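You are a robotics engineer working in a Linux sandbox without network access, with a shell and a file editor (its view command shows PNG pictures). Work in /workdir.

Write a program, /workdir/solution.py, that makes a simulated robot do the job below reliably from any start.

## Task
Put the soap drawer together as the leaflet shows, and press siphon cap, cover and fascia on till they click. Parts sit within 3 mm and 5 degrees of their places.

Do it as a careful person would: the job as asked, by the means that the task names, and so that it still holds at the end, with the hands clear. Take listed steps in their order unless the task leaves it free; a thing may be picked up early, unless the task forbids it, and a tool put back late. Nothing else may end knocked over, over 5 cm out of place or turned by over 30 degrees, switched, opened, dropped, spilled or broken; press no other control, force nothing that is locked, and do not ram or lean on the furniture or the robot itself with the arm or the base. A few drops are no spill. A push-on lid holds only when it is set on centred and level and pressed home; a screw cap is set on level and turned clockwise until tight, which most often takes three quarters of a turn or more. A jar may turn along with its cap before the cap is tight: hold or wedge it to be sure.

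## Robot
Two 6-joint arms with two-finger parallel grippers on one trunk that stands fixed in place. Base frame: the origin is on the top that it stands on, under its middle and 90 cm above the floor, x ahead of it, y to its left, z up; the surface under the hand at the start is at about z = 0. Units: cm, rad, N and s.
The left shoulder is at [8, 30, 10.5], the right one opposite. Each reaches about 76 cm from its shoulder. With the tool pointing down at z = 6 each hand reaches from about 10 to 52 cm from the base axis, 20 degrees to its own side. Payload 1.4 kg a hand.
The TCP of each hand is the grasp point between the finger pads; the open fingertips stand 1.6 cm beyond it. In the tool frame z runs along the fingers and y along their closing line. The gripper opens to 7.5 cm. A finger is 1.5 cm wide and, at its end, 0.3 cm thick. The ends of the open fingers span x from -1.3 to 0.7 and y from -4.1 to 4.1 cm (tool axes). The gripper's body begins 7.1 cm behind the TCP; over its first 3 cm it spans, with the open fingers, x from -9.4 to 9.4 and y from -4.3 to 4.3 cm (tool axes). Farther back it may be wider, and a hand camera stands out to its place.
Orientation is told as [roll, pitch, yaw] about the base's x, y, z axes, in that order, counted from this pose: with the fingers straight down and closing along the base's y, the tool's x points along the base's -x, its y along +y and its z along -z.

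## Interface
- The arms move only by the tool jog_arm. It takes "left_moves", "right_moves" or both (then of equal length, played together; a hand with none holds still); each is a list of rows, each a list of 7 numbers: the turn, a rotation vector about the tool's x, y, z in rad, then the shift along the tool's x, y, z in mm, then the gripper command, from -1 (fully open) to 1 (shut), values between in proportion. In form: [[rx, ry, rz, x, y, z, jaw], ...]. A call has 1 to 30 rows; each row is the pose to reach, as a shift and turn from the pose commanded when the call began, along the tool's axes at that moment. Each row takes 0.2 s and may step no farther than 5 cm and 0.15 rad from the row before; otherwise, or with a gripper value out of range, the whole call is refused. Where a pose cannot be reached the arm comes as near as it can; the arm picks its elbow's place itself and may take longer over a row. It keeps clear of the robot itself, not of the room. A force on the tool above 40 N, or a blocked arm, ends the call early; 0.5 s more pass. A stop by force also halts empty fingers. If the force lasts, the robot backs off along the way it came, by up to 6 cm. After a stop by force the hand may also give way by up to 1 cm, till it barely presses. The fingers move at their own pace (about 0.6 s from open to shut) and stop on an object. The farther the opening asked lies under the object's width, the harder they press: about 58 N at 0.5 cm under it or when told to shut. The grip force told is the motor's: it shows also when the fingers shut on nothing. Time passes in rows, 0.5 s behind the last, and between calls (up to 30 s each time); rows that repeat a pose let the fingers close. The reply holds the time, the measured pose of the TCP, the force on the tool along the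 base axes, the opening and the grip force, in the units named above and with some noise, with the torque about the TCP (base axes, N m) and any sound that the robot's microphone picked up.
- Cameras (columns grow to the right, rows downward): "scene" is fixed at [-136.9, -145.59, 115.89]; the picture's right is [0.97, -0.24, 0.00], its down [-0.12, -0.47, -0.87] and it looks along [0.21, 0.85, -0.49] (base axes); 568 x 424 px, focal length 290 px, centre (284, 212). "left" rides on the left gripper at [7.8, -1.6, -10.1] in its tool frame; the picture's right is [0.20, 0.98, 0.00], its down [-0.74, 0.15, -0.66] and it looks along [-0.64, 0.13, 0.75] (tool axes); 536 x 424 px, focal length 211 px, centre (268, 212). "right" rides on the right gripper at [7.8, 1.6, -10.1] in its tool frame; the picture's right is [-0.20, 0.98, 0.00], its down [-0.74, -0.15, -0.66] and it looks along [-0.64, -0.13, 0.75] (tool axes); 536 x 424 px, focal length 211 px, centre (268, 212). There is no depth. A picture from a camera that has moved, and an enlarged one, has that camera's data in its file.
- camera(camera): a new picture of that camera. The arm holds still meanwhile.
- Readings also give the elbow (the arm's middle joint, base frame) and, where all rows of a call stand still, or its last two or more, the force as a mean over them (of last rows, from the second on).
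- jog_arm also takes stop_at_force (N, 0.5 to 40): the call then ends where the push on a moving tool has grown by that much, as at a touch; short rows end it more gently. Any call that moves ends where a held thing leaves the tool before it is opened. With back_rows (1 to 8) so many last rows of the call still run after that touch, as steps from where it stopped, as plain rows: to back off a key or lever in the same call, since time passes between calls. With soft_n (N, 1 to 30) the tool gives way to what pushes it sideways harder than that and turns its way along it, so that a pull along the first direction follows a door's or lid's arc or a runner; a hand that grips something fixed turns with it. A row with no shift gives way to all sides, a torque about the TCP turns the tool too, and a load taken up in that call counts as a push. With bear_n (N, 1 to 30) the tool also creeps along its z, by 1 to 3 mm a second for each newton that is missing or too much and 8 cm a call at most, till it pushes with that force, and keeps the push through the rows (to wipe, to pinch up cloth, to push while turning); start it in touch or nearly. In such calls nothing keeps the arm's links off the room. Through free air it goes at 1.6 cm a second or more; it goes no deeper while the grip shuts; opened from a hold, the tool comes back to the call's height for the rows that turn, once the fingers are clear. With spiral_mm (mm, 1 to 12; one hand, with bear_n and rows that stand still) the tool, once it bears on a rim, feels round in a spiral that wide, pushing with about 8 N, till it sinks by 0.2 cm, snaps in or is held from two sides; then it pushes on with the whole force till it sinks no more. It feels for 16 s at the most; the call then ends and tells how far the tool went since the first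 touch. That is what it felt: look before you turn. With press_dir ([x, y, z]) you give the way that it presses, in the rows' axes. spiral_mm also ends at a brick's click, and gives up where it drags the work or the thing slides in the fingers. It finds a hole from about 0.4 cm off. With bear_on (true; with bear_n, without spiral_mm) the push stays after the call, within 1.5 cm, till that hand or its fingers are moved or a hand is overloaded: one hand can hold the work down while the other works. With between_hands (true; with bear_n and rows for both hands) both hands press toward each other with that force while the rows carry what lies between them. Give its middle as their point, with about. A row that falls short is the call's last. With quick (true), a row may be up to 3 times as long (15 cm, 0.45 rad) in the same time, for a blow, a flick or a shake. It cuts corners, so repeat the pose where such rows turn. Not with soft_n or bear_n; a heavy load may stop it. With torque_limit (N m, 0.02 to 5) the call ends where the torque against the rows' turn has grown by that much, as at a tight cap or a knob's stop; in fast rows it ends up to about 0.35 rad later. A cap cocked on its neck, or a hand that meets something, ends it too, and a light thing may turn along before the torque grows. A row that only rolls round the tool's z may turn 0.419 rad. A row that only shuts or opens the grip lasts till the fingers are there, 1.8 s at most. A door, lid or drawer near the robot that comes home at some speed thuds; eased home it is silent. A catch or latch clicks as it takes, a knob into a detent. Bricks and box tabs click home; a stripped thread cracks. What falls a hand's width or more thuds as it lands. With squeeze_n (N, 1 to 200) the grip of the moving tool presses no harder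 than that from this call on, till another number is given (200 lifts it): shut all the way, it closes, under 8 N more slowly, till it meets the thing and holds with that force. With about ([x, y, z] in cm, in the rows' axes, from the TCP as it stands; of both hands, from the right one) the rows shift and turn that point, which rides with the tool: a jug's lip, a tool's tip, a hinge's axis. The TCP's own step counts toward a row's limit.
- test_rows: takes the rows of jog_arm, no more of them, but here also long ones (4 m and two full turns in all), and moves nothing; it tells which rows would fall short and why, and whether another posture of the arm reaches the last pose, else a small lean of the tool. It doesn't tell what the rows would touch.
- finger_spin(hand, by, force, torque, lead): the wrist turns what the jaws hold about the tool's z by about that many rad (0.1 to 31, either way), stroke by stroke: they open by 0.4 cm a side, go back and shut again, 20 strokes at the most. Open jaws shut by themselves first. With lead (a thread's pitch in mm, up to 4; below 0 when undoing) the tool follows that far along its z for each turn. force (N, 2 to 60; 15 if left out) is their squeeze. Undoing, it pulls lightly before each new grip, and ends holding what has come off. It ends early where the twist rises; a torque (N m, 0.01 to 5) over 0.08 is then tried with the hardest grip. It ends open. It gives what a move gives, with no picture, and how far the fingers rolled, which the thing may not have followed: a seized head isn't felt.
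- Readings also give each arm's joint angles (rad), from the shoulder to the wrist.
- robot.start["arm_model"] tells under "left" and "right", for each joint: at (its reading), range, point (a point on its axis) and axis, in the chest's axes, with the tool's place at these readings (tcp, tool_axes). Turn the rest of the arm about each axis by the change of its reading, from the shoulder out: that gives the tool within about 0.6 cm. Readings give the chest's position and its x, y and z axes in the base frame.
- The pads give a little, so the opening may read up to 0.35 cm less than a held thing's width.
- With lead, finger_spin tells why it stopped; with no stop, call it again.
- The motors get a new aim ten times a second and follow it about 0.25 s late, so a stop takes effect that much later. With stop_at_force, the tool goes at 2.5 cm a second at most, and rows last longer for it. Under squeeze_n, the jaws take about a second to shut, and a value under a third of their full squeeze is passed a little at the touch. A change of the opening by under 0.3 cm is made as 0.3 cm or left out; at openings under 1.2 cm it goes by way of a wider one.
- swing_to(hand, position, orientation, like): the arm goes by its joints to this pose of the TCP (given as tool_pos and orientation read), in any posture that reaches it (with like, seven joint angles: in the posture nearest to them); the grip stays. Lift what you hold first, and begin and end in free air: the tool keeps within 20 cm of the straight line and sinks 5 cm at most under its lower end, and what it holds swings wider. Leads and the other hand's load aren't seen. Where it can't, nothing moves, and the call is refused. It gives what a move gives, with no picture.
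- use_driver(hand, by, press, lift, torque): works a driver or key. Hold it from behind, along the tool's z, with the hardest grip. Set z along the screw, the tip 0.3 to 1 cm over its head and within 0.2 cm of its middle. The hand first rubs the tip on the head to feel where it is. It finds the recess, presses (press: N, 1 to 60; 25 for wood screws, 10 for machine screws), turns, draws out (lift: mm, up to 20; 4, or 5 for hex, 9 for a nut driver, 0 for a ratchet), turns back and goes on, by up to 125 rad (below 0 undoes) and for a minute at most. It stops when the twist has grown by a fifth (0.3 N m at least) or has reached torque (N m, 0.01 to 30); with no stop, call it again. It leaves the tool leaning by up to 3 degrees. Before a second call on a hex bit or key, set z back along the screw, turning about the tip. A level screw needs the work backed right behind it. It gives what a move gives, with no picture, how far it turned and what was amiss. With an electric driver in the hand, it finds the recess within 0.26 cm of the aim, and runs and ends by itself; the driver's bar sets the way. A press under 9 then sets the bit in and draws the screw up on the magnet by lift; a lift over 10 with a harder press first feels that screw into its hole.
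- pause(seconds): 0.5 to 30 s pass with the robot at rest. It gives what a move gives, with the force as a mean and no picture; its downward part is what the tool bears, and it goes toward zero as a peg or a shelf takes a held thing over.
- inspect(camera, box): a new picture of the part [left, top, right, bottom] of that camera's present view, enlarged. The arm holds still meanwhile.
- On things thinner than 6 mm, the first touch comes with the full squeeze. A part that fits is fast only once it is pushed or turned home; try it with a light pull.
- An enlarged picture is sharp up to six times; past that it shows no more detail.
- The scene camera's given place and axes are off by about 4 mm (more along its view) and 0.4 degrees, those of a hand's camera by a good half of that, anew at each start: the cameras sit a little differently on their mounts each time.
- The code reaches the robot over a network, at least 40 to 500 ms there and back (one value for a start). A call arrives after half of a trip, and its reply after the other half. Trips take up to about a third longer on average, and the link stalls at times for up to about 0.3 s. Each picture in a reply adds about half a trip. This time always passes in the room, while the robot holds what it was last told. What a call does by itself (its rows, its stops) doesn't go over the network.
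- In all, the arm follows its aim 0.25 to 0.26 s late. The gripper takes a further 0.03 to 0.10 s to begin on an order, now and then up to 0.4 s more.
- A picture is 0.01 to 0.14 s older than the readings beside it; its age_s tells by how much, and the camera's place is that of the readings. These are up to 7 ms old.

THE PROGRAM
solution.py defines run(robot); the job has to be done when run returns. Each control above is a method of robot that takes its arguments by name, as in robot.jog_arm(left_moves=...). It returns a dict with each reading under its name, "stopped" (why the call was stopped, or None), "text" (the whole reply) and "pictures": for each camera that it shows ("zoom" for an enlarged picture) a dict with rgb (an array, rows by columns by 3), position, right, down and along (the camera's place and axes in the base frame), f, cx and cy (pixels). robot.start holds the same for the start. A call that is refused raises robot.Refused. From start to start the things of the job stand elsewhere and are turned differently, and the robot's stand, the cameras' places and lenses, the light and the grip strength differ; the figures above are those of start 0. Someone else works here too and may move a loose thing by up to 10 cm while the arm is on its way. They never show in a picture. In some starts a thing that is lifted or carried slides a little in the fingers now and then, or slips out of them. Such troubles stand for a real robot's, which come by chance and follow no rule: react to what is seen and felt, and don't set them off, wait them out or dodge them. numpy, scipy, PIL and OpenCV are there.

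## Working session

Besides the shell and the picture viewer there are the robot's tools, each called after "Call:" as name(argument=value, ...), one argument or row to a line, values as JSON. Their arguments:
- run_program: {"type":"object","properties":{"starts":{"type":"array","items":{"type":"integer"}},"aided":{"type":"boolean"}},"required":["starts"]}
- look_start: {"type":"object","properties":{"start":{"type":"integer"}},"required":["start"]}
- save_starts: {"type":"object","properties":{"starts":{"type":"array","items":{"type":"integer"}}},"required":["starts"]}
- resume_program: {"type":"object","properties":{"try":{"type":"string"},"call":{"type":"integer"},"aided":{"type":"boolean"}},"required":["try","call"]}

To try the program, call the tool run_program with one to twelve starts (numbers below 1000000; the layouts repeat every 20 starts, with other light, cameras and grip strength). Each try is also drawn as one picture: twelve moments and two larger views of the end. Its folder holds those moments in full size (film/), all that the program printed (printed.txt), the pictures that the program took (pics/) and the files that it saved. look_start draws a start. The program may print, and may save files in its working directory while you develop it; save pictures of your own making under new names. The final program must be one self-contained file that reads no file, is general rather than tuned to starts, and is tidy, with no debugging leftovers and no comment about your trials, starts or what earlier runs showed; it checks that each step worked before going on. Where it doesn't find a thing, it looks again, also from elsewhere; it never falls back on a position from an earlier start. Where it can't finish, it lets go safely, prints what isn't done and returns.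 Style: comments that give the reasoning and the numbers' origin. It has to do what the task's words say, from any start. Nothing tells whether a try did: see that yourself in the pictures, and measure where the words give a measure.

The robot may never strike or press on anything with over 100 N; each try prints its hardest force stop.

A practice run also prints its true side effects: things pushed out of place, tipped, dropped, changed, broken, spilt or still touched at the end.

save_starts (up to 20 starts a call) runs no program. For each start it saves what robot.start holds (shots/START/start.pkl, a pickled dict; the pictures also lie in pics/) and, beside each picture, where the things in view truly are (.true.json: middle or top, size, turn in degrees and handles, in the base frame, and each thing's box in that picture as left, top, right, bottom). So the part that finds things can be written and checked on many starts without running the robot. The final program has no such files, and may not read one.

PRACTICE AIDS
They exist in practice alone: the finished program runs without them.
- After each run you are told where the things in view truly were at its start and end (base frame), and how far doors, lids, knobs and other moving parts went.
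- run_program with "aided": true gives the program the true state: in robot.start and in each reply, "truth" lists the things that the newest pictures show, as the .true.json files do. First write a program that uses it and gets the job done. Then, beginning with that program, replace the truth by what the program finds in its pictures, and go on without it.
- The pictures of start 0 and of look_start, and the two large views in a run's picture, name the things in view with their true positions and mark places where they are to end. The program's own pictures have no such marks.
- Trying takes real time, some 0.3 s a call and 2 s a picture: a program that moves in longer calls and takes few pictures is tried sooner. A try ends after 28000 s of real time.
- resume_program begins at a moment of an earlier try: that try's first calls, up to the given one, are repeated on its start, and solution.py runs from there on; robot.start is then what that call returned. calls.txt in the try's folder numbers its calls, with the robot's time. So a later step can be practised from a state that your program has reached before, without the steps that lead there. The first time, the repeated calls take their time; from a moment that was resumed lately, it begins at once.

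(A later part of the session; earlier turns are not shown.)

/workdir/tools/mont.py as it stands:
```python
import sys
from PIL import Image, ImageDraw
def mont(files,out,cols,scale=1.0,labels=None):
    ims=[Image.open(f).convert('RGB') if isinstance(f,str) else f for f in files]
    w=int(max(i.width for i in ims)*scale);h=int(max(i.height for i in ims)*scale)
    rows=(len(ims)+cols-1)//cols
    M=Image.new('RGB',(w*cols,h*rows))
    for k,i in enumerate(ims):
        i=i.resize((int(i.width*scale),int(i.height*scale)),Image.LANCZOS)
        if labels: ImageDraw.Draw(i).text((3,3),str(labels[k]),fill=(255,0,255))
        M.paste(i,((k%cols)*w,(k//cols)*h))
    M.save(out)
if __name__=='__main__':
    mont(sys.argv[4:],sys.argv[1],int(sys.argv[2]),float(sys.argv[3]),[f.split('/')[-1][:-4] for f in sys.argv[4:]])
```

```bash
cd /workdir && ls runs | tail -20; grep -v "    fit" runs/015_start5/dbg.txt | cut -c1-230 | head -150
```

```text
010_start7
011_start7
012_start1
012_start2
012_start3
013_start1
013_start2
013_start3
013_start4
014_start2
014_start3
014_start4
015_start13
015_start14
015_start16
015_start3
015_start5
015_start6
015_start8
015_start9
[15] left offsets [-0.   -0.21  0.35  0.91  1.36 -1.61] mount [0.34 0.37 0.13] tub [32.97 17.6   0.9   0.    0.    0.  ]
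[28] right offsets [0.   0.32 0.69 2.04 1.54 2.4 ] mount [0.25 0.16 0.17] tub [32.4  17.05  0.9   0.    0.    0.01]
[44] tub [32.4  17.05  0.9 ] 0.5510990812119592
[44] siphon cap [39.14 34.54  0.9 ] 3.9178744614191823
[44] liquid gate [29.04 37.43  0.9 ] 0.09680486060164026
[44] bleach insert [ 34.99 -13.43   0.9 ] 0.22763559519508506
[44] softener cover [ 32.38 -21.58   0.9 ] 0.7431188929753485
[44] drawer fascia [34.98 49.14  0.9 ] 0.0684420514512581
[44] PLAN siphon cap left [-0.27  0.    4.41  0.    2.94  0.  ] None
[55] FEEL siphon cap  [ 0.05  0.02 -0.    0.   -0.02  0.  ]
[55] GRIP siphon cap 1.6 held vs plan [-0.01  0.02  0.01  0.   -0.02 -0.  ] [39.7, 34.0, 2.9] y0 t1
[57] FEEL siphon cap  [ 0.05  0.02 -0.01  0.   -0.02  0.  ]
[59] FEEL siphon cap  [ 0.07  0.02 -0.03  0.   -0.01  0.  ]
[60] OFF siphon cap mm [-6.23 -5.28 69.84] deg [-0.5   0.33  0.54] F [-1.0, 1.3, -1.2] true [33.2, 15.8, 11.4] y-1 t1 [33.4, 17.1, 4.1] y0 t0
[61] FEEL siphon cap  [ 0.07  0.02 -0.03  0.   -0.01  0.  ]
[62] OFF siphon cap mm [-6.24 -5.29 69.88] deg [-0.52  0.32  0.54] F [-1.0, 1.3, -1.2] true [33.2, 15.8, 11.4] y-1 t1 [33.4, 17.1, 4.1] y0 t0
[64] FEEL siphon cap  [ 0.06  0.02 -0.03  0.   -0.01 -0.  ]
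[65] OFF siphon cap mm [-0.59 -1.63 49.78] deg [-0.16 -0.04 -0.04] F [-0.3, 0.5, 0.2] true [33.8, 16.2, 9.4] y-1 t0 [33.4, 17.1, 4.1] y0 t0
[67] FEEL siphon cap  [ 0.08  0.01 -0.05  0.   -0.01 -0.  ]
[68] OFF siphon cap mm [-0.18  0.26 40.28] deg [-0.01  0.24 -0.01] F [-0.1, 0.0, 0.4] true [33.8, 16.4, 8.5] y-1 t1 [33.4, 17.1, 4.1] y0 t0
[70] FEEL siphon cap  [ 0.07  0.01 -0.04 -0.   -0.01 -0.  ]
[71] OFF siphon cap mm [-0.05  0.26 38.09] deg [-0.18  0.01 -0.01] F [1.1, -1.4, 1.3] true [33.8, 16.4, 8.2] y-1 t0 [33.4, 17.1, 4.1] y0 t0
[75] FEEL siphon cap  [ 0.07  0.01 -0.03 -0.   -0.01 -0.  ]
[76] OFF siphon cap mm [ 0.79  0.37 29.39] deg [-0.11 -0.05 -0.04] F [-0.8, -0.8, 0.0] true [33.9, 16.4, 7.3] y-1 t0 [33.4, 17.1, 4.1] y0 t0
[78] FEEL siphon cap  [ 0.06  0.02 -0.03  0.   -0.01 -0.  ]
[79] OFF siphon cap mm [ 0.53  0.65 10.8 ] deg [ 0.15 -0.22 -0.05] F [-1.1, 0.1, 0.4] true [33.9, 16.4, 5.5] y-1 t0 [33.4, 17.1, 4.1] y0 t0
[80]   ! jog_arm {'stop_at_force': 8} stopped in row 7 (left hand): the force on the tool changed by as much as was asked; the commanded pose now lies on the row's line, as far along as the tool got
[81] FEEL siphon cap  [ 0.06  0.01 -0.02 -0.   -0.01  0.  ]
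[82] OFF siphon cap mm [-0.07  0.42  2.73] deg [-0.22 -0.28 -0.07] F [-4.0, 2.4, -1.1] true [33.9, 16.4, 4.7] y-1 t0 [33.4, 17.1, 4.1] y0 t0
[87] SEAT siphon cap 0.24100155333616013 mm [0.48 0.52 1.63] deg [ 0.24 -0.02 -0.06] true [33.9, 16.4, 4.7] y-1 t0 [33.4, 17.1, 4.1] y0 t0
[90] SEAT siphon cap 0.21984770607678772 mm [0.45 0.49 1.89] deg [ 0.18 -0.19  0.02] true [33.9, 16.4, 4.7] y-1 t0 [33.4, 17.1, 4.1] y0 t0
[92]   ! jog_arm {'stop_at_force': 18} heard: snap | stopped in row 10 (left hand): the force on the tool changed by as much as was asked; the commanded pose now lies on the row's line, as far along as the tool got
[92] PRESS 18 True [-2.2, 0.7, 1.2] [ 0.46  0.2   0.49  0.   -0.    0.  ]
[95] SEAT siphon cap 0.21492269527087615 mm [ 0.93  0.09 -0.21] deg [ 0.18  0.15 -0.15] true [33.9, 16.4, 4.6] y-1 t0 [33.4, 17.1, 4.1] y0 t0
[97] SEAT siphon cap 0.18400987159809856 mm [0.77 0.24 0.01] deg [ 0.04  0.04 -0.27] true [33.9, 16.4, 4.6] y-1 t0 [33.4, 17.1, 4.1] y0 t0
[97] END [33.9, 16.4, 4.6] y-1 t0 [33.4, 17.1, 4.1] y0 t0
[97] PLAN softener cover right [ 3.4  -0.05  2.8   2.22 -2.22 -0.  ] [28.   4.   0.9  0.   0.   0. ]
[109] FEEL softener cover  [ 0.13 -0.01  0.02 -0.01  0.01  0.  ]
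[109] GRIP softener cover 0.39 held vs plan [ 0.13  0.02  0.09 -0.    0.01  0.  ] [33.5, -21.5, 2.2] y0 t0
[111] FEEL softener cover  [ 0.13 -0.01  0.01 -0.    0.    0.  ]
[113] FEEL softener cover  [ 0.13 -0.01 -0.   -0.    0.    0.  ]
[115]   ! jog_arm {'stop_at_force': 5} stopped in row 2 (right hand): the force on the tool changed by as much as was asked; the commanded pose now lies on the row's line, as far along as the tool got
[117] PLAN softener cover left [3.4  0.05 2.8  2.22 2.22 0.  ] None
[129] FEEL softener cover  [ 0.15  0.01 -0.02 -0.01  0.    0.  ]
[129] GRIP softener cover 0.41 held vs plan [ 0.15 -0.09  0.19 -0.01  0.    0.  ] [29.0, 4.1, 2.2] y-1 t0
[131] FEEL softener cover  [ 0.14  0.01 -0.03 -0.01  0.   -0.  ]
[133] FEEL softener cover  [ 0.14  0.01 -0.03 -0.01 -0.    0.  ]
[134] OFF softener cover mm [-0.81 -2.36 21.76] deg [ 0.24 -0.48  0.24] F [0.3, -0.5, -1.3] true [30.5, 16.1, 10.1] y0 t0 [33.4, 17.1, 4.1] y0 t0
[135] FEEL softener cover  [ 0.14  0.01 -0.03 -0.01 -0.   -0.  ]
[136] OFF softener cover mm [-0.81 -2.34 21.77] deg [ 0.23 -0.48  0.23] F [0.3, -0.5, -1.3] true [30.5, 16.1, 10.1] y0 t0 [33.4, 17.1, 4.1] y0 t0
[138] FEEL softener cover  [ 0.14  0.01 -0.03 -0.01 -0.   -0.  ]
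[139] OFF softener cover mm [-0.58  0.26 21.3 ] deg [-0.01 -0.31  0.29] F [1.2, -0.5, 0.6] true [30.5, 16.4, 10.1] y0 t0 [33.4, 17.1, 4.1] y0 t0
[141] FEEL softener cover  [ 0.14  0.02 -0.03 -0.01 -0.   -0.  ]
[142] OFF softener cover mm [-0.15  0.71 17.43] deg [-0.26 -0.26 -0.14] F [0.1, -1.2, 1.2] true [30.6, 16.5, 9.7] y-1 t0 [33.4, 17.1, 4.1] y0 t0
[144] FEEL softener cover  [ 0.14  0.01 -0.03 -0.02  0.   -0.  ]
[145] OFF softener cover mm [-0.05  0.84  9.74] deg [-0.41 -0.17 -0.26] F [-0.4, -1.6, 0.4] true [30.6, 16.5, 9.0] y-1 t0 [33.4, 17.1, 4.1] y0 t0
[147] FEEL softener cover  [ 0.14  0.01 -0.03 -0.02  0.   -0.  ]
[148] OFF softener cover mm [-0.07  0.83  9.67] deg [-0.41 -0.14 -0.27] F [-0.5, 0.0, -1.2] true [30.6, 16.5, 8.9] y-1 t0 [33.4, 17.1, 4.1] y0 t0
[150] FEEL softener cover  [ 0.14  0.01 -0.03 -0.02  0.   -0.  ]
[151] OFF softener cover mm [0.12 0.59 8.97] deg [-0.44 -0.11 -0.24] F [-1.1, 1.1, -0.4] true [30.6, 16.5, 8.9] y-1 t0 [33.4, 17.1, 4.1] y0 t0
[155] FEEL softener cover  [ 0.14  0.01 -0.03 -0.01  0.   -0.  ]
[156] OFF softener cover mm [ 0.05 -0.4   2.83] deg [-0.02 -0.09 -0.2 ] F [0.6, -1.3, 0.8] true [30.6, 16.3, 8.2] y-1 t0 [33.4, 17.1, 4.1] y0 t0
[157]   ! jog_arm {'stop_at_force': 8} stopped in row 5 (left hand): the force on the tool changed by as much as was asked; the commanded pose now lies on the row's line, as far along as the tool got
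[158] FEEL softener cover  [ 0.14  0.01 -0.02 -0.01  0.   -0.  ]
[159] OFF softener cover mm [-0.64 -0.08  1.71] deg [-0.17 -0.01 -0.14] F [-0.8, 0.3, 0.2] true [30.5, 16.4, 8.1] y-1 t0 [33.4, 17.1, 4.1] y0 t0
[164] SEAT softener cover 0.9019372544996137 mm [-0.65 -0.21  0.45] deg [-1.28 -0.22 -0.35] true [30.5, 16.4, 8.1] y-1 t0 [33.4, 17.1, 4.1] y0 t0
[167] SEAT softener cover 0.8860083729312684 mm [-0.55 -0.22  1.35] deg [-0.77 -0.2  -0.27] true [30.5, 16.4, 8.1] y-1 t0 [33.4, 17.1, 4.1] y0 t0
[169]   ! jog_arm {'stop_at_force': 18} heard: snap | stopped in row 11 (left hand): the force on the tool changed by as much as was asked; the commanded pose now lies on the row's line, as far along as the tool got
[169] PRESS 18 True [-0.2, 0.5, 0.4] [ 0.09 -0.12  0.79 -0.02  0.01 -0.  ]
[172] SEAT softener cover 0.8352335031935917 mm [ 0.04 -0.28 -2.07] deg [-0.27 -0.08 -0.38] true [30.6, 16.4, 8.0] y-1 t0 [33.4, 17.1, 4.1] y0 t0
[174] SEAT softener cover 0.8363973292651051 mm [-0.07 -0.25 -0.06] deg [-0.28 -0.07 -0.39] true [30.6, 16.4, 8.0] y-1 t0 [33.4, 17.1, 4.1] y0 t0
[174] END [30.6, 16.4, 8.0] y-1 t0 [33.4, 17.1, 4.1] y0 t0
[174] PLAN liquid gate left [-0.    0.05  6.9   2.22  2.22  0.  ] None
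[185] FEEL liquid gate  [ 0.03  0.03 -0.01  0.   -0.   -0.  ]
[185] GRIP liquid gate 0.41 held vs plan [ 0.03  0.05  0.08  0.01 -0.   -0.  ] [29.6, 37.1, 4.3] y0 t1
[187] FEEL liquid gate  [ 0.01  0.04 -0.    0.   -0.   -0.  ]
[189] FEEL liquid gate  [-0.02  0.06 -0.03 -0.    0.   -0.  ]
[190] OFF liquid gate mm [-3.05 -1.89 69.18] deg [-0.84 -0.5  -0.43] F [-0.2, 0.5, -0.8] true [38.2, 21.2, 12.4] y-1 t1 [33.4, 17.1, 4.1] y0 t0
[191] FEEL liquid gate  [-0.02  0.06 -0.03 -0.    0.   -0.  ]
[192] OFF liquid gate mm [-3.06 -1.9  69.18] deg [-0.84 -0.5  -0.43] F [-0.2, 0.5, -0.8] true [38.2, 21.2, 12.4] y-1 t0 [33.4, 17.1, 4.1] y0 t0
[194] FEEL liquid gate  [-0.02  0.06 -0.03 -0.    0.   -0.  ]
[195] OFF liquid gate mm [-1.07 -0.72 64.82] deg [-0.04  0.29 -0.13] F [-2.0, 0.0, -0.3] true [38.5, 21.3, 12.0] y0 t1 [33.4, 17.1, 4.1] y0 t0
[197] FEEL liquid gate  [-0.02  0.06 -0.04 -0.    0.   -0.  ]
[198] OFF liquid gate mm [-0.54  0.63 58.68] deg [0.4  0.28 0.29] F [1.2, 0.9, 0.0] true [38.5, 21.4, 11.4] y0 t1 [33.4, 17.1, 4.1] y0 t0
[200] FEEL liquid gate  [-0.02  0.06 -0.03 -0.    0.   -0.  ]
[201] OFF liquid gate mm [ 0.87  0.08 55.67] deg [0.32 0.08 0.3 ] F [1.4, 0.0, 0.3] true [38.7, 21.4, 11.1] y0 t1 [33.4, 17.1, 4.1] y0 t0
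[203] FEEL liquid gate  [-0.02  0.05 -0.03 -0.    0.   -0.  ]
[204] OFF liquid gate mm [-0.27  0.5  53.47] deg [0.44 0.36 0.3 ] F [0.7, -0.9, -0.2] true [38.6, 21.4, 10.9] y0 t1 [33.4, 17.1, 4.1] y0 t0
[208] FEEL liquid gate  [-0.02  0.05 -0.03 -0.    0.   -0.  ]
[209] OFF liquid gate mm [-0.2   0.41 46.52] deg [0.48 0.4  0.44] F [1.5, -1.0, 0.7] true [38.6, 21.4, 10.2] y0 t1 [33.4, 17.1, 4.1] y0 t0
[211] FEEL liquid gate  [-0.02  0.05 -0.03 -0.    0.   -0.  ]
[212] OFF liquid gate mm [ 0.82 -0.01 29.92] deg [0.46 0.34 0.42] F [1.1, -0.4, 0.4] true [38.7, 21.4, 8.5] y0 t1 [33.4, 17.1, 4.1] y0 t0
[214] FEEL liquid gate  [-0.01  0.05 -0.03 -0.   -0.   -0.  ]
[215] OFF liquid gate mm [ 0.42  0.12 12.7 ] deg [0.49 0.29 0.5 ] F [1.2, 0.0, -0.2] true [38.6, 21.4, 6.8] y0 t1 [33.4, 17.1, 4.1] y0 t0
[216]   ! jog_arm {'stop_at_force': 8} stopped in row 6 (left hand): the force on the tool changed by as much as was asked; the commanded pose now lies on the row's line, as far along as the tool got
[217] FEEL liquid gate  [-0.02  0.01 -0.01 -0.    0.   -0.  ]
[218] OFF liquid gate mm [ 0.23 -0.13  1.71] deg [0.52 0.27 0.71] F [-0.4, -0.1, 1.3] true [38.6, 21.4, 5.6] y0 t1 [33.4, 17.1, 4.1] y0 t0
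[222] SEAT liquid gate 0.8013681492357851 mm [0.33 0.19 2.31] deg [-0.72 -0.51  0.15] true [38.6, 21.4, 5.6] y0 t0 [33.4, 17.1, 4.1] y0 t0
[222] END [38.6, 21.4, 5.6] y0 t0 [33.4, 17.1, 4.1] y0 t0
[222] PLAN bleach insert right [-0.   -0.21  6.79 -2.14  2.14  0.16] [30.   4.   0.9  0.   0.  -0. ]
[234] FEEL bleach insert  [-0.03  0.08 -0.    0.01  0.    0.  ]
[234] GRIP bleach insert 0.29 held vs plan [-0.03  0.19  0.07  0.01  0.    0.  ] [35.4, -14.0, 4.2] y0 t0
[236] FEEL bleach insert  [-0.02  0.08 -0.01  0.01 -0.    0.  ]
[238] FEEL bleach insert  [-0.04  0.11 -0.04  0.02  0.    0.  ]
[240]   ! jog_arm {'stop_at_force': 5} stopped in row 4 (right hand): the force on the tool changed by as much as was asked; the commanded pose now lies on the row's line, as far along as the tool got
[242] PLAN bleach insert left [-0.    0.05  6.7   2.22  2.22  0.  ] None
[254] FEEL bleach insert  [-0.03 -0.05  0.02 -0.01  0.   -0.  ]
[254] GRIP bleach insert 0.31 held vs plan [-0.03 -0.02  0.19 -0.01  0.   -0.  ] [30.7, 4.0, 4.2] y-1 t0
[256] FEEL bleach insert  [-0.   -0.04  0.02 -0.01 -0.   -0.  ]
[258] FEEL bleach insert  [-0.01 -0.05  0.02 -0.01  0.   -0.  ]
[259] OFF bleach insert mm [-3.42 -0.27 67.28] deg [ 0.53 -0.06 -0.37] F [-0.4, -1.4, -0.4] true [28.2, 11.9, 12.2] y-1 t1 [33.4, 17.1, 4.1] y0 t0
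[260] FEEL bleach insert  [-0.01 -0.05  0.02 -0.01  0.   -0.  ]
[261] OFF bleach insert mm [-3.42 -0.24 67.3 ] deg [ 0.5  -0.04 -0.38] F [-0.4, -1.4, -0.4] true [28.2, 11.9, 12.2] y-1 t1 [33.4, 17.1, 4.1] y0 t0
[263] FEEL bleach insert  [-0.01 -0.03  0.02 -0.01 -0.   -0.  ]
[264] OFF bleach insert mm [ 0.59  0.89 66.53] deg [ 0.2  -0.17  0.28] F [1.3, -2.3, 1.3] true [28.6, 12.1, 12.1] y0 t0 [33.4, 17.1, 4.1] y0 t0
[266] FEEL bleach insert  [-0.01 -0.04  0.02 -0.01 -0.   -0.  ]
[267] OFF bleach insert mm [ 1.28  0.32 60.41] deg [ 0.16 -0.24  0.29] F [-0.3, 0.0, 0.0] true [28.6, 12.0, 11.5] y0 t0 [33.4, 17.1, 4.1] y0 t0
[269] FEEL bleach insert  [-0.01 -0.04  0.02 -0.01 -0.   -0.  ]
[270] OFF bleach insert mm [-0.26  1.11 52.99] deg [0.23 0.02 0.34] F [1.8, -0.2, 0.0] true [28.5, 12.1, 10.8] y0 t0 [33.4, 17.1, 4.1] y0 t0
[272] FEEL bleach insert  [ 0.01 -0.12 -0.02 -0.03 -0.01  0.  ]
[273] OFF bleach insert mm [ 1.76 -1.54 54.88] deg [-1.11 -0.75  0.67] F [-0.3, -0.1, -0.9] true [28.7, 11.9, 11.0] y0 t0 [33.4, 17.1, 4.1] y0 t0
[275] FEEL bleach insert  [ 0.01 -0.12 -0.02 -0.03 -0.01  0.  ]
[276] OFF bleach insert mm [ 1.63 -1.6  55.46] deg [-1.23 -0.84  0.64] F [1.0, -0.7, -0.2] true [28.6, 11.9, 11.1] y0 t0 [33.4, 17.1, 4.1] y0 t0
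[278] FEEL bleach insert  [-0.01 -0.04  0.02 -0.01 -0.   -0.  ]
[279] OFF bleach insert mm [-0.87  1.39 55.55] deg [-0.06 -0.29  0.3 ] F [1.5, -1.4, -0.5] true [28.4, 12.1, 11.0] y0 t0 [33.4, 17.1, 4.1] y0 t0
[281] FEEL bleach insert  [-0.01 -0.04  0.02 -0.01 -0.   -0.  ]
[282] OFF bleach insert mm [-1.02  1.28 55.54] deg [-0.03 -0.31  0.32] F [0.0, 0.4, -0.8] true [28.4, 12.1, 11.0] y0 t0 [33.4, 17.1, 4.1] y0 t0
[286] FEEL bleach insert  [-0.01 -0.04  0.02 -0.01 -0.   -0.  ]
[287] OFF bleach insert mm [-0.4  -0.59 46.22] deg [-0.11 -0.32  0.35] F [0.5, -0.3, 0.2] true [28.5, 11.9, 10.1] y0 t0 [33.4, 17.1, 4.1] y0 t0
[289] FEEL bleach insert  [-0.01 -0.03  0.02 -0.01 -0.   -0.  ]
[290] OFF bleach insert mm [-0.66 -0.44 27.48] deg [ 0.05 -0.37  0.38] F [0.8, -0.2, 0.2] true [28.4, 11.9, 8.2] y0 t0 [33.4, 17.1, 4.1] y0 t0
[292] FEEL bleach insert  [-0.07  0.07  0.1   0.   -0.   -0.  ]
[293] OFF bleach insert mm [-0.89  0.32 11.37] deg [ 0.31 -0.41  0.32] F [0.9, 0.3, 0.5] true [28.5, 11.9, 6.5] y0 t0 [33.4, 17.1, 4.1] y0 t0
[294]   ! jog_arm {'stop_at_force': 8} stopped in row 8 (left hand): the force on the tool changed by as much as was asked; the commanded pose now lies on the row's line, as far along as the tool got
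[295] FEEL bleach insert  [ 0.03 -0.02  0.01 -0.   -0.   -0.  ]
[296] OFF bleach insert mm [-0.59  0.36  0.67] deg [ 0.03 -0.43  0.35] F [0.1, 0.5, 0.2] true [28.4, 12.0, 5.5] y0 t0 [33.4, 17.1, 4.1] y0 t0
[300] SEAT bleach insert 0.797307609817741 mm [ 0.08  0.11 -0.88] deg [ 1.   -0.93  0.53] true [28.4, 12.0, 5.5] y0 t0 [33.4, 17.1, 4.1] y0 t0
[300] END [28.4, 12.0, 5.5] y0 t0 [33.4, 17.1, 4.1] y0 t0
[300] PLAN drawer fascia left [ 0.   -0.11  6.64 -2.14 -2.14 -0.16] None
[311] FEEL drawer fascia  [-0.09  0.02  0.01 -0.    0.02 -0.  ]
[311] GRIP drawer fascia 2.14 held vs plan [-0.09  0.05  0.24  0.    0.02 -0.  ] [35.7, 48.5, 4.6] y0 t0
[313] FEEL drawer fascia  [-0.08  0.01  0.01 -0.    0.02 -0.  ]
[316] FEEL drawer fascia  [ 0.01  0.14  0.03 -0.    0.   -0.  ]
[319] OFF drawer fascia mm [ 68.22 146.93  67.59] deg [  3.16  -1.91 -33.4 ] F [-0.8, 2.8, -1.5] true [22.7, 19.1, 10.8] y-1 t2 [33.4, 8.0, 4.1] y33 t0
[321] FEEL drawer fascia SLID [-0.07  0.33 -0.9  -0.03 -0.02 -0.02]
[322] OFF drawer fascia mm [ 7.81  8.56 68.76] deg [-10.23  -3.35  -4.33] F [-0.8, 2.8, 2.9] true [25.2, 3.5, 11.7] y32 t7 [33.6, 7.4, 4.1] y36 t0
[323] FEEL drawer fascia  [-0.   -0.02 -0.04 -0.01  0.   -0.01]
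[324] OFF drawer fascia mm [ 7.71  8.28 68.46] deg [-10.58  -3.12  -4.75] F [-0.8, 2.8, 2.9] true [25.2, 3.5, 11.7] y32 t7 [33.6, 7.4, 4.1] y36 t0
[326] FEEL drawer fascia  [ 0.01  0.07  0.01  0.01 -0.   -0.02]
[327] OFF drawer fascia mm [-10.39 -30.    59.37] deg [-14.02   1.47  -0.85] F [-1.9, 1.8, -2.6] true [25.8, -0.2, 10.8] y36 t6 [33.6, 7.4, 4.1] y36 t0
```

```bash
cd /workdir && grep -v "    fit" runs/015_start5/dbg.txt | cut -c1-230 | sed -n '151,260p' | grep -v "FEEL drawer fascia  " | awk 'NR<=22 || /BLOCK|SLID|SEAT|PRESS|END|!/'; grep "fit" runs/015_start5/dbg.txt | awk -F'[][]' '$2>=313 && $2<=330' | cut -c1-200
```

```text
[330] OFF drawer fascia mm [ -2.53 -25.33  58.14] deg [-13.88   0.97  -0.34] F [0.6, -0.3, -1.0] true [26.1, 0.6, 10.8] y37 t5 [33.6, 7.4, 4.1] y36 t0
[333] OFF drawer fascia mm [-1.24  2.27 55.86] deg [-12.51   0.71  -0.15] F [1.3, -1.4, -0.6] true [24.6, 2.9, 10.5] y37 t4 [33.6, 7.4, 4.1] y36 t0
[336] OFF drawer fascia mm [-0.78  1.71 56.16] deg [-12.88   1.08  -0.01] F [-0.5, 1.6, -2.3] true [24.7, 2.9, 10.5] y37 t4 [33.6, 7.4, 4.1] y36 t0
[339] OFF drawer fascia mm [-0.79 -0.11 56.45] deg [-12.76   1.05  -0.38] F [-1.2, 0.1, -2.1] true [24.8, 2.8, 10.5] y37 t5 [33.6, 7.4, 4.1] y36 t0
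[344] OFF drawer fascia mm [-0.84  1.32 51.66] deg [-14.13   1.65   0.  ] F [0.1, -1.4, 7.8] true [24.8, 2.8, 10.0] y37 t8 [33.6, 7.4, 4.1] y36 t0
[345]   ! jog_arm {'stop_at_force': 8} stopped in row 5 (left hand): the force on the tool changed by as much as was asked; the commanded pose now lies on the row's line, as far along as the tool got
[347] OFF drawer fascia mm [-1.15  3.55 52.  ] deg [-14.57   1.83   0.01] F [0.2, -0.4, 0.1] true [24.6, 3.0, 10.0] y37 t8 [33.6, 7.4, 4.1] y36 t0
[347] BLOCKED drawer fascia 5.200491727181313
[350] OFF drawer fascia mm [-1.15 -0.52 66.68] deg [-15.18   1.86   0.01] F [-1.6, 2.4, -3.8] true [24.8, 2.7, 11.5] y37 t8 [33.6, 7.4, 4.1] y36 t0
[353] OFF drawer fascia mm [  0.33 -18.25  65.62] deg [-13.78   0.7   -0.14] F [-0.6, 1.3, -1.2] true [26.0, 1.3, 11.4] y37 t7 [33.6, 7.4, 4.1] y36 t0
[356] OFF drawer fascia mm [  0.01 -14.69  58.97] deg [-12.68   0.05   0.26] F [0.5, -0.8, -0.8] true [25.7, 1.5, 10.8] y38 t5 [33.6, 7.4, 4.1] y36 t0
[359] OFF drawer fascia mm [-1.54 -1.17 53.43] deg [-12.78   0.23   0.18] F [1.1, -1.3, 0.0] true [24.8, 2.5, 10.2] y37 t5 [33.6, 7.4, 4.1] y36 t0
[362] OFF drawer fascia mm [-1.5  -0.7  54.49] deg [-12.93   0.27   0.11] F [1.0, -2.1, 0.0] true [24.8, 2.6, 10.3] y37 t5 [33.6, 7.4, 4.1] y36 t0
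[365] OFF drawer fascia mm [-1.03 -0.73 54.59] deg [-12.99   0.21   0.09] F [0.0, -0.9, -0.1] true [24.8, 2.6, 10.3] y37 t5 [33.6, 7.4, 4.1] y36 t0
[368] OFF drawer fascia mm [-0.65  0.15 55.39] deg [-13.01   0.25  -0.02] F [0.5, -1.7, -0.8] true [24.8, 2.7, 10.4] y37 t6 [33.6, 7.4, 4.1] y36 t0
[373] OFF drawer fascia mm [-0.57  0.78 52.09] deg [-14.25   0.34  -0.33] F [0.1, -0.1, 4.2] true [24.8, 2.8, 10.0] y37 t7 [33.6, 7.4, 4.1] y36 t0
[374]   ! jog_arm {'stop_at_force': 8} stopped in row 4 (left hand): the force on the tool changed by as much as was asked; the commanded pose now lies on the row's line, as far along as the tool got
[376] OFF drawer fascia mm [-0.84  2.96 51.66] deg [-14.28   0.5   -0.39] F [-1.0, -0.2, -0.5] true [24.6, 3.0, 10.0] y37 t7 [33.6, 7.4, 4.1] y36 t0
[376] BLOCKED drawer fascia 5.16593775664105
[379] OFF drawer fascia mm [-0.75 -0.38 66.98] deg [-14.69   0.56  -0.39] F [-0.3, 0.9, -1.9] true [24.8, 2.7, 11.5] y37 t8 [33.6, 7.4, 4.1] y36 t0
[382] OFF drawer fascia mm [ -0.48 -17.44  65.02] deg [-13.58   0.5   -0.14] F [-0.4, 1.5, -2.2] true [25.9, 1.3, 11.4] y37 t7 [33.6, 7.4, 4.1] y36 t0
[385] OFF drawer fascia mm [ -1.52 -16.77  62.11] deg [-13.35   0.5   -0.18] F [0.1, 0.3, -1.7] true [25.8, 1.3, 11.1] y37 t6 [33.6, 7.4, 4.1] y36 t0
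[403]   ! jog_arm {'stop_at_force': 8} stopped in row 2 (left hand): the force on the tool changed by as much as was asked; the commanded pose now lies on the row's line, as far along as the tool got
[405] BLOCKED drawer fascia 5.163840287268283
[440] BLOCKED drawer fascia 5.001867224503468
[473] FEEL drawer fascia SLID [-0.04  1.88  0.41  0.31 -0.01  0.  ]
[475]   ! jog_arm {'stop_at_force': 8} stopped in row 8 (left hand): the force on the tool changed by as much as was asked; the commanded pose now lies on the row's line, as far along as the tool got
[477] BLOCKED drawer fascia 4.774364495852902
[313]     fit drawer fascia [313] f=281 slack 0.3 share 0.93 n 111 moved mm [-0.15  0.21  0.08] deg [-0.2   1.05 -0.2 ]
[313]     fit drawer fascia [313] f=281 slack 1.0 share 0.93 n 110 moved mm [-0.31 -0.1   0.71] deg [-0.85  1.19 -0.28]
[316]     fit drawer fascia [316] f=281 slack 0.3 share 0.61 n 77 moved mm [0.06 1.44 0.31] deg [-0.1   0.01 -0.  ]
[316]     fit drawer fascia [316] f=281 slack 1.0 share 0.79 n 81 moved mm [-1.64  3.01 -9.1 ] deg [-6.19 -0.9  -0.97]
[317]     fit tub [316, 317] f=211 slack 0.7 share 0.03 n 47 moved mm [ 5.   -9.88 -0.83] deg [ 0.26 -0.02  2.26]
[317]     fit tub [316, 317] f=211 slack 2.0 share 0.05 n 49 moved mm [10.25 11.84  3.39] deg [-0.77 -1.17  3.8 ]
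[318]     fit tub [318] f=211 slack 1.0 share 0.92 n 171 moved mm [ 1.98 -0.4   1.43] deg [-0.17  0.62 -0.02]
[318]     fit tub [318] f=211 slack 1.0 share 0.92 n 171 moved mm [ 1.27 -3.1   1.44] deg [-0.19  0.62  2.98]
[318]     fit tub [318] f=211 slack 1.0 share 0.12 n 89 moved mm [-5.91  1.44  1.13] deg [-0.24  0.42  6.2 ]
[318]     fit tub [318] f=211 slack 1.0 share 0.10 n 87 moved mm [4.94 2.79 1.88] deg [-0.18 -0.5   9.64]
[319]     fit tub [319] f=511 slack 0.5 share 0.91 n 412 moved mm [ 0.07 -0.07  0.01] deg [0.13 0.09 0.09]
[321]     fit drawer fascia [321] f=281 slack 0.3 share 0.00 n 37 moved mm [ 0.13  0.02 -0.  ] deg [-0.04 -0.45  0.09]
[321]     fit drawer fascia [321] f=281 slack 1.0 share 0.81 n 85 moved mm [-1.49  4.55 -9.01] deg [-1.85 -1.21 -0.92]
[322]     fit tub [321, 322] f=211 slack 0.7 share 0.93 n 746 moved mm [-2.7  -8.1   0.39] deg [-0.58  0.91  2.92]
[323]     fit drawer fascia [323] f=292 slack 0.3 share 0.73 n 73 moved mm [ 0.1   0.06 -0.36] deg [-0.38  0.23 -0.38]
[323]     fit drawer fascia [323] f=292 slack 1.0 share 0.80 n 87 moved mm [ 0.15  0.53 -2.01] deg [-0.21  0.21 -0.02]
[324]     fit tub [323, 324] f=211 slack 0.7 share 0.92 n 741 moved mm [0.65 0.38 0.4 ] deg [-0.56  0.91  0.01]
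[326]     fit drawer fascia [326] f=292 slack 0.3 share 0.02 n 75 moved mm [0.02 0.18 0.08] deg [ 0.77 -0.18 -1.2 ]
[326]     fit drawer fascia [326] f=292 slack 1.0 share 0.02 n 89 moved mm [ 0.19  1.31 -1.47] deg [ 8.37  0.32 -0.23]
[327]     fit tub [326, 327] f=211 slack 0.7 share 0.81 n 555 moved mm [2.72 1.41 0.48] deg [-0.45  0.83  0.27]
[329]     fit drawer fascia [329] f=292 slack 0.3 share 0.02 n 76 moved mm [0.01 0.24 0.11] deg [ 0.87  0.18 -1.42]
[329]     fit drawer fascia [329] f=292 slack 1.0 share 0.67 n 86 moved mm [0.27 3.09 0.09] deg [ 4.55 -0.19 -0.88]
[330]     fit tub [329, 330] f=211 slack 0.7 share 0.83 n 608 moved mm [0.7  0.98 2.36] deg [ 0.34  0.69 -0.11]
```

```bash
cd /workdir && python3 tools/v.py 015_start5 3 0.75 316 317 321 322 326 327
```

```text
[316, 317, 321, 322, 326, 327]
```

View /workdir/view/a.png

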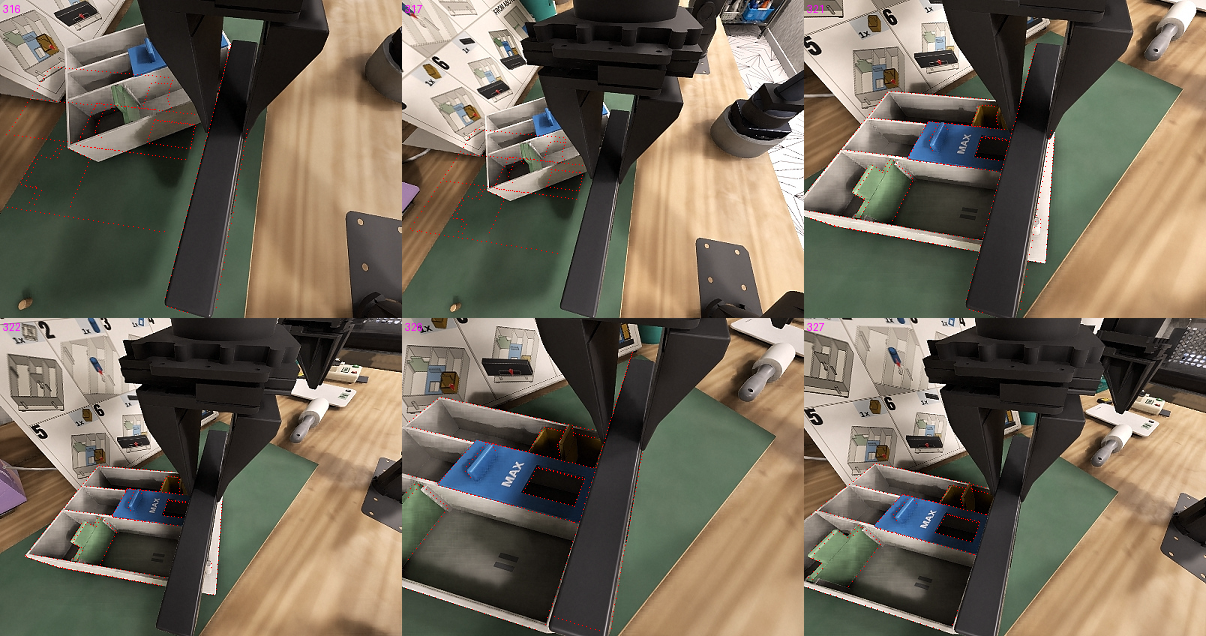

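```bash
cd /workdir && ls runs/015_start5; cat runs/015_start5/*.txt | grep -i -A6 "side eff" | head; grep -v "    fit" runs/015_start9/dbg.txt | cut -c1-230 | tail -32 | grep -v "FEEL drawer fascia  "; grep "fit" runs/015_start9/dbg.txt | tail -14| cut -c1-200
```

```text
calls.txt
dbg.txt
film
film.png
log.pkl
pics
printed.txt
solution.py
[356] OFF drawer fascia mm [ 1.07  0.59 55.67] deg [ 0.17 -0.05  0.1 ] F [1.1, -0.3, 0.7] true [22.4, 18.1, 10.1] y1 t1 [32.6, 17.0, 4.1] y1 t0
[359] OFF drawer fascia mm [ 0.88 -0.8  55.74] deg [ 0.13 -0.07  0.15] F [1.0, 0.2, -0.3] true [22.4, 18.0, 10.1] y1 t1 [32.6, 17.0, 4.1] y1 t0
[362] OFF drawer fascia mm [-2.71 -0.15 52.91] deg [ 0.02 -0.43 -0.07] F [0.9, 0.1, -0.5] true [22.2, 18.0, 9.8] y1 t1 [32.6, 17.0, 4.1] y1 t0
[365] OFF drawer fascia mm [-1.56 -0.27 53.14] deg [ 0.13 -0.28 -0.1 ] F [-0.4, -1.0, -1.7] true [22.3, 18.0, 9.9] y1 t1 [32.6, 17.0, 4.1] y1 t0
[368] OFF drawer fascia mm [ 3.03 -1.43 55.86] deg [ 0.1  -0.91  0.19] F [-1.5, 0.0, -2.3] true [22.5, 17.9, 10.1] y1 t1 [32.6, 17.0, 4.1] y1 t0
[373] OFF drawer fascia mm [-0.52 -1.05 50.26] deg [-0.41 -0.59 -0.08] F [-0.1, 0.5, 2.8] true [22.4, 17.9, 9.5] y1 t1 [32.6, 17.0, 4.1] y1 t0
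[374]   ! jog_arm {'stop_at_force': 8} stopped in row 4 (left hand): the force on the tool changed by as much as was asked; the commanded pose now lies on the row's line, as far along as the tool got
[376] OFF drawer fascia mm [-3.84 -0.73 50.26] deg [-0.59 -0.5  -0.21] F [-0.6, 0.0, 1.0] true [22.1, 17.9, 9.5] y1 t1 [32.6, 17.0, 4.1] y1 t0
[376] BLOCKED drawer fascia 5.026259534456282
[379] OFF drawer fascia mm [-3.31 -1.25 65.47] deg [-0.59 -0.42 -0.35] F [0.2, 0.6, -2.0] true [22.1, 17.9, 11.1] y0 t1 [32.6, 17.0, 4.1] y1 t0
[385] FAIL drawer fascia Traceback (most recent call last):
  File "solution.py", line 1014, in run
    n=h.snaps; job.install(h)
               ~~~~~~~~~~~^^^
  File "solution.py", line 961, in install
    height = self.lower(hand, aim)
  File "solution.py", line 933, in lower
    place, off = self.offset(hand)
                 ~~~~~~~~~~~^^^^^^
  File "solution.py", line 916, in offset
    raise Trouble("the tub is not where it was")
<run_path>.Trouble: the tub is not where it was

[378]     fit drawer fascia [378] f=276 slack 0.3 share 0.00 n 48 moved mm [ 1.05  0.01 -0.03] deg [ 0.02 -0.52  0.29]
[378]     fit drawer fascia [378] f=276 slack 1.0 share 0.01 n 83 moved mm [  0.78   1.37 -14.93] deg [ 2.1  -0.79 -0.17]
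[379]     fit tub [378, 379] f=211 slack 0.7 share 0.61 n 593 moved mm [ 0.13  0.37 -0.56] deg [-0.23  0.72 -0.12]
[379]     fit tub [378, 379] f=211 slack 2.0 share 0.59 n 587 moved mm [ 0.13  0.37 -0.55] deg [-0.23  0.71 -0.12]
[381]     fit drawer fascia [381] f=276 slack 0.3 share 0.00 n 42 moved mm [ 1.04  0.01 -0.04] deg [ 0.02 -0.51  0.3 ]
[381]     fit drawer fascia [381] f=276 slack 1.0 share 0.01 n 80 moved mm [  0.84   1.45 -14.42] deg [ 2.71 -0.64 -0.35]
[382]     fit tub [381, 382] f=211 slack 0.7 share 0.39 n 542 moved mm [-0.02 -0.86 -0.79] deg [-0.28  0.57 -0.2 ]
[382]     fit tub [381, 382] f=211 slack 2.0 share 0.40 n 543 moved mm [-0.01 -0.86 -0.78] deg [-0.28  0.57 -0.2 ]
[383]     fit tub [383] f=211 slack 1.0 share 0.48 n 279 moved mm [ 2.23 -0.   -0.72] deg [-0.21  0.63  1.28]
[383]     fit tub [383] f=211 slack 1.0 share 0.47 n 279 moved mm [ 3.36  2.43 -0.72] deg [-0.2   0.64 -1.71]
[383]     fit tub [383] f=211 slack 1.0 share 0.48 n 280 moved mm [ 3.8   0.84 -0.74] deg [-0.19  0.64  4.29]
[383]     fit tub [383] f=211 slack 1.0 share 0.13 n 148 moved mm [-2.86  3.05 -0.55] deg [-0.33 -0.22 -4.84]
[384]     fit tub [384] f=364 slack 0.5 share 0.45 n 475 moved mm [ 0.15 -0.17 -0.29] deg [-0.18 -0.2  -0.01]
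[385]     fit tub [385] f=364 slack 0.5 share 0.45 n 472 moved mm [ 0.13 -0.17 -0.29] deg [-0.17 -0.21 -0.02]
```

```bash
cd /workdir && grep -E "fit drawer" runs/015_start9/dbg.txt | cut -c1-200 | sed -n '8,60p'; python3 tools/v.py 015_start9 3 0.75 346 349 355 378 382 384
```

```text
[315]     fit drawer fascia [315] f=285 slack 0.7 share 0.91 n 131 moved mm [-1.96 -1.66 -2.12] deg [0.49 3.68 0.  ]
[317]     fit drawer fascia [317] f=271 slack 0.7 share 0.86 n 116 moved mm [ 2.66 -0.53 -2.22] deg [0.53 2.71 0.07]
[319]     fit drawer fascia [319] f=276 slack 0.3 share 0.80 n 94 moved mm [-1.12  0.11  0.06] deg [ 0.05  1.46 -0.27]
[319]     fit drawer fascia [319] f=276 slack 1.0 share 0.85 n 98 moved mm [-1.14  0.43  0.6 ] deg [ 0.75  1.5  -0.26]
[321]     fit drawer fascia [321] f=276 slack 0.3 share 0.86 n 101 moved mm [-1.09  0.1   0.04] deg [-0.    1.43 -0.26]
[321]     fit drawer fascia [321] f=276 slack 1.0 share 0.85 n 99 moved mm [-1.17  0.12  0.03] deg [ 0.05  1.48 -0.21]
[324]     fit drawer fascia [324] f=276 slack 0.3 share 0.00 n 40 moved mm [ 1.28  0.01 -0.02] deg [ 0.01 -0.92  0.39]
[324]     fit drawer fascia [324] f=276 slack 1.0 share 0.01 n 75 moved mm [  1.09   1.42 -14.52] deg [ 1.83 -1.06 -0.23]
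[326]     fit drawer fascia [326] f=276 slack 0.3 share 0.00 n 40 moved mm [ 1.28  0.01 -0.03] deg [ 0.01 -0.98  0.45]
[326]     fit drawer fascia [326] f=276 slack 1.0 share 0.01 n 77 moved mm [  1.14   1.15 -14.5 ] deg [ 1.72 -1.08 -0.24]
[329]     fit drawer fascia [329] f=276 slack 0.3 share 0.00 n 42 moved mm [ 1.38  0.01 -0.04] deg [ 0.02 -1.06  0.38]
[329]     fit drawer fascia [329] f=276 slack 1.0 share 0.01 n 78 moved mm [  1.19   1.26 -14.44] deg [ 2.05 -1.23 -0.22]
[332]     fit drawer fascia [332] f=276 slack 0.3 share 0.00 n 43 moved mm [ 1.3   0.01 -0.03] deg [ 0.01 -1.02  0.43]
[332]     fit drawer fascia [332] f=276 slack 1.0 share 0.01 n 64 moved mm [  0.09   3.07 -12.72] deg [ 5.02  1.06 -0.69]
[335]     fit drawer fascia [335] f=276 slack 0.3 share 0.00 n 43 moved mm [ 1.35  0.01 -0.04] deg [ 0.01 -1.04  0.39]
[335]     fit drawer fascia [335] f=276 slack 1.0 share 0.01 n 65 moved mm [  1.31   1.3  -14.26] deg [ 2.1  -1.31 -0.29]
[340]     fit drawer fascia [340] f=276 slack 0.3 share 0.00 n 32 moved mm [ 1.05  0.01 -0.03] deg [ 0.01 -0.5   0.3 ]
[340]     fit drawer fascia [340] f=276 slack 1.0 share 0.01 n 60 moved mm [  0.54   3.97 -11.4 ] deg [ 6.19  0.99 -1.13]
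[343]     fit drawer fascia [343] f=276 slack 0.3 share 0.00 n 41 moved mm [ 1.18  0.01 -0.05] deg [ 0.01 -0.65  0.23]
[343]     fit drawer fascia [343] f=276 slack 1.0 share 0.01 n 69 moved mm [  1.07   1.68 -14.01] deg [ 2.88 -0.99 -0.4 ]
[346]     fit drawer fascia [346] f=276 slack 0.3 share 0.00 n 47 moved mm [ 1.14  0.01 -0.04] deg [ 0.01 -0.64  0.27]
[346]     fit drawer fascia [346] f=276 slack 1.0 share 0.01 n 83 moved mm [  0.87   1.28 -14.92] deg [ 2.06 -0.88 -0.23]
[349]     fit drawer fascia [349] f=276 slack 0.3 share 0.00 n 43 moved mm [ 1.11  0.01 -0.02] deg [ 0.01 -0.68  0.32]
[349]     fit drawer fascia [349] f=276 slack 1.0 share 0.01 n 80 moved mm [  0.92   1.29 -14.5 ] deg [ 2.66 -0.78 -0.38]
[352]     fit drawer fascia [352] f=276 slack 0.3 share 0.00 n 41 moved mm [ 1.13  0.01 -0.04] deg [ 0.01 -0.64  0.28]
[352]     fit drawer fascia [352] f=276 slack 1.0 share 0.01 n 66 moved mm [  1.05   1.56 -14.36] deg [ 2.57 -0.88 -0.42]
[355]     fit drawer fascia [355] f=276 slack 0.3 share 0.00 n 40 moved mm [ 1.08  0.01 -0.04] deg [ 0.01 -0.57  0.29]
[355]     fit drawer fascia [355] f=276 slack 1.0 share 0.01 n 65 moved mm [  0.98   1.69 -14.34] deg [ 2.67 -0.77 -0.46]
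[358]     fit drawer fascia [358] f=276 slack 0.3 share 0.00 n 43 moved mm [ 1.1   0.   -0.02] deg [ 0.01 -0.63  0.33]
[358]     fit drawer fascia [358] f=276 slack 1.0 share 0.01 n 66 moved mm [  1.01   1.72 -14.18] deg [ 2.74 -0.74 -0.5 ]
[361]     fit drawer fascia [361] f=276 slack 0.3 share 0.00 n 42 moved mm [ 1.13  0.01 -0.03] deg [ 0.01 -0.67  0.31]
[361]     fit drawer fascia [361] f=276 slack 1.0 share 0.01 n 79 moved mm [  0.89   1.74 -13.75] deg [ 3.3  -0.86 -0.29]
[364]     fit drawer fascia [364] f=276 slack 0.3 share 0.00 n 44 moved mm [ 1.11  0.01 -0.02] deg [ 0.01 -0.66  0.33]
[364]     fit drawer fascia [364] f=276 slack 1.0 share 0.01 n 82 moved mm [  0.87   1.17 -15.03] deg [ 1.71 -0.82 -0.23]
[367]     fit drawer fascia [367] f=276 slack 0.3 share 0.00 n 46 moved mm [ 1.54  0.01 -0.02] deg [-0.   -1.4   0.42]
[367]     fit drawer fascia [367] f=276 slack 1.0 share 0.01 n 60 moved mm [  0.67   1.88 -13.95] deg [ 3.3  -0.02 -0.61]
[372]     fit drawer fascia [372] f=276 slack 0.3 share 0.00 n 39 moved mm [ 1.02  0.01 -0.02] deg [ 0.   -0.56  0.36]
[372]     fit drawer fascia [372] f=276 slack 1.0 share 0.01 n 62 moved mm [  1.     1.4  -14.45] deg [ 2.23 -0.77 -0.42]
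[375]     fit drawer fascia [375] f=276 slack 0.3 share 0.00 n 47 moved mm [ 1.09  0.01 -0.05] deg [ 0.02 -0.55  0.26]
[375]     fit drawer fascia [375] f=276 slack 1.0 share 0.01 n 85 moved mm [  0.83   1.28 -14.88] deg [ 2.04 -0.8  -0.22]
[378]     fit drawer fascia [378] f=276 slack 0.3 share 0.00 n 48 moved mm [ 1.05  0.01 -0.03] deg [ 0.02 -0.52  0.29]
[378]     fit drawer fascia [378] f=276 slack 1.0 share 0.01 n 83 moved mm [  0.78   1.37 -14.93] deg [ 2.1  -0.79 -0.17]
[381]     fit drawer fascia [381] f=276 slack 0.3 share 0.00 n 42 moved mm [ 1.04  0.01 -0.04] deg [ 0.02 -0.51  0.3 ]
[381]     fit drawer fascia [381] f=276 slack 1.0 share 0.01 n 80 moved mm [  0.84   1.45 -14.42] deg [ 2.71 -0.64 -0.35]
[346, 349, 355, 378, 382, 384]
```

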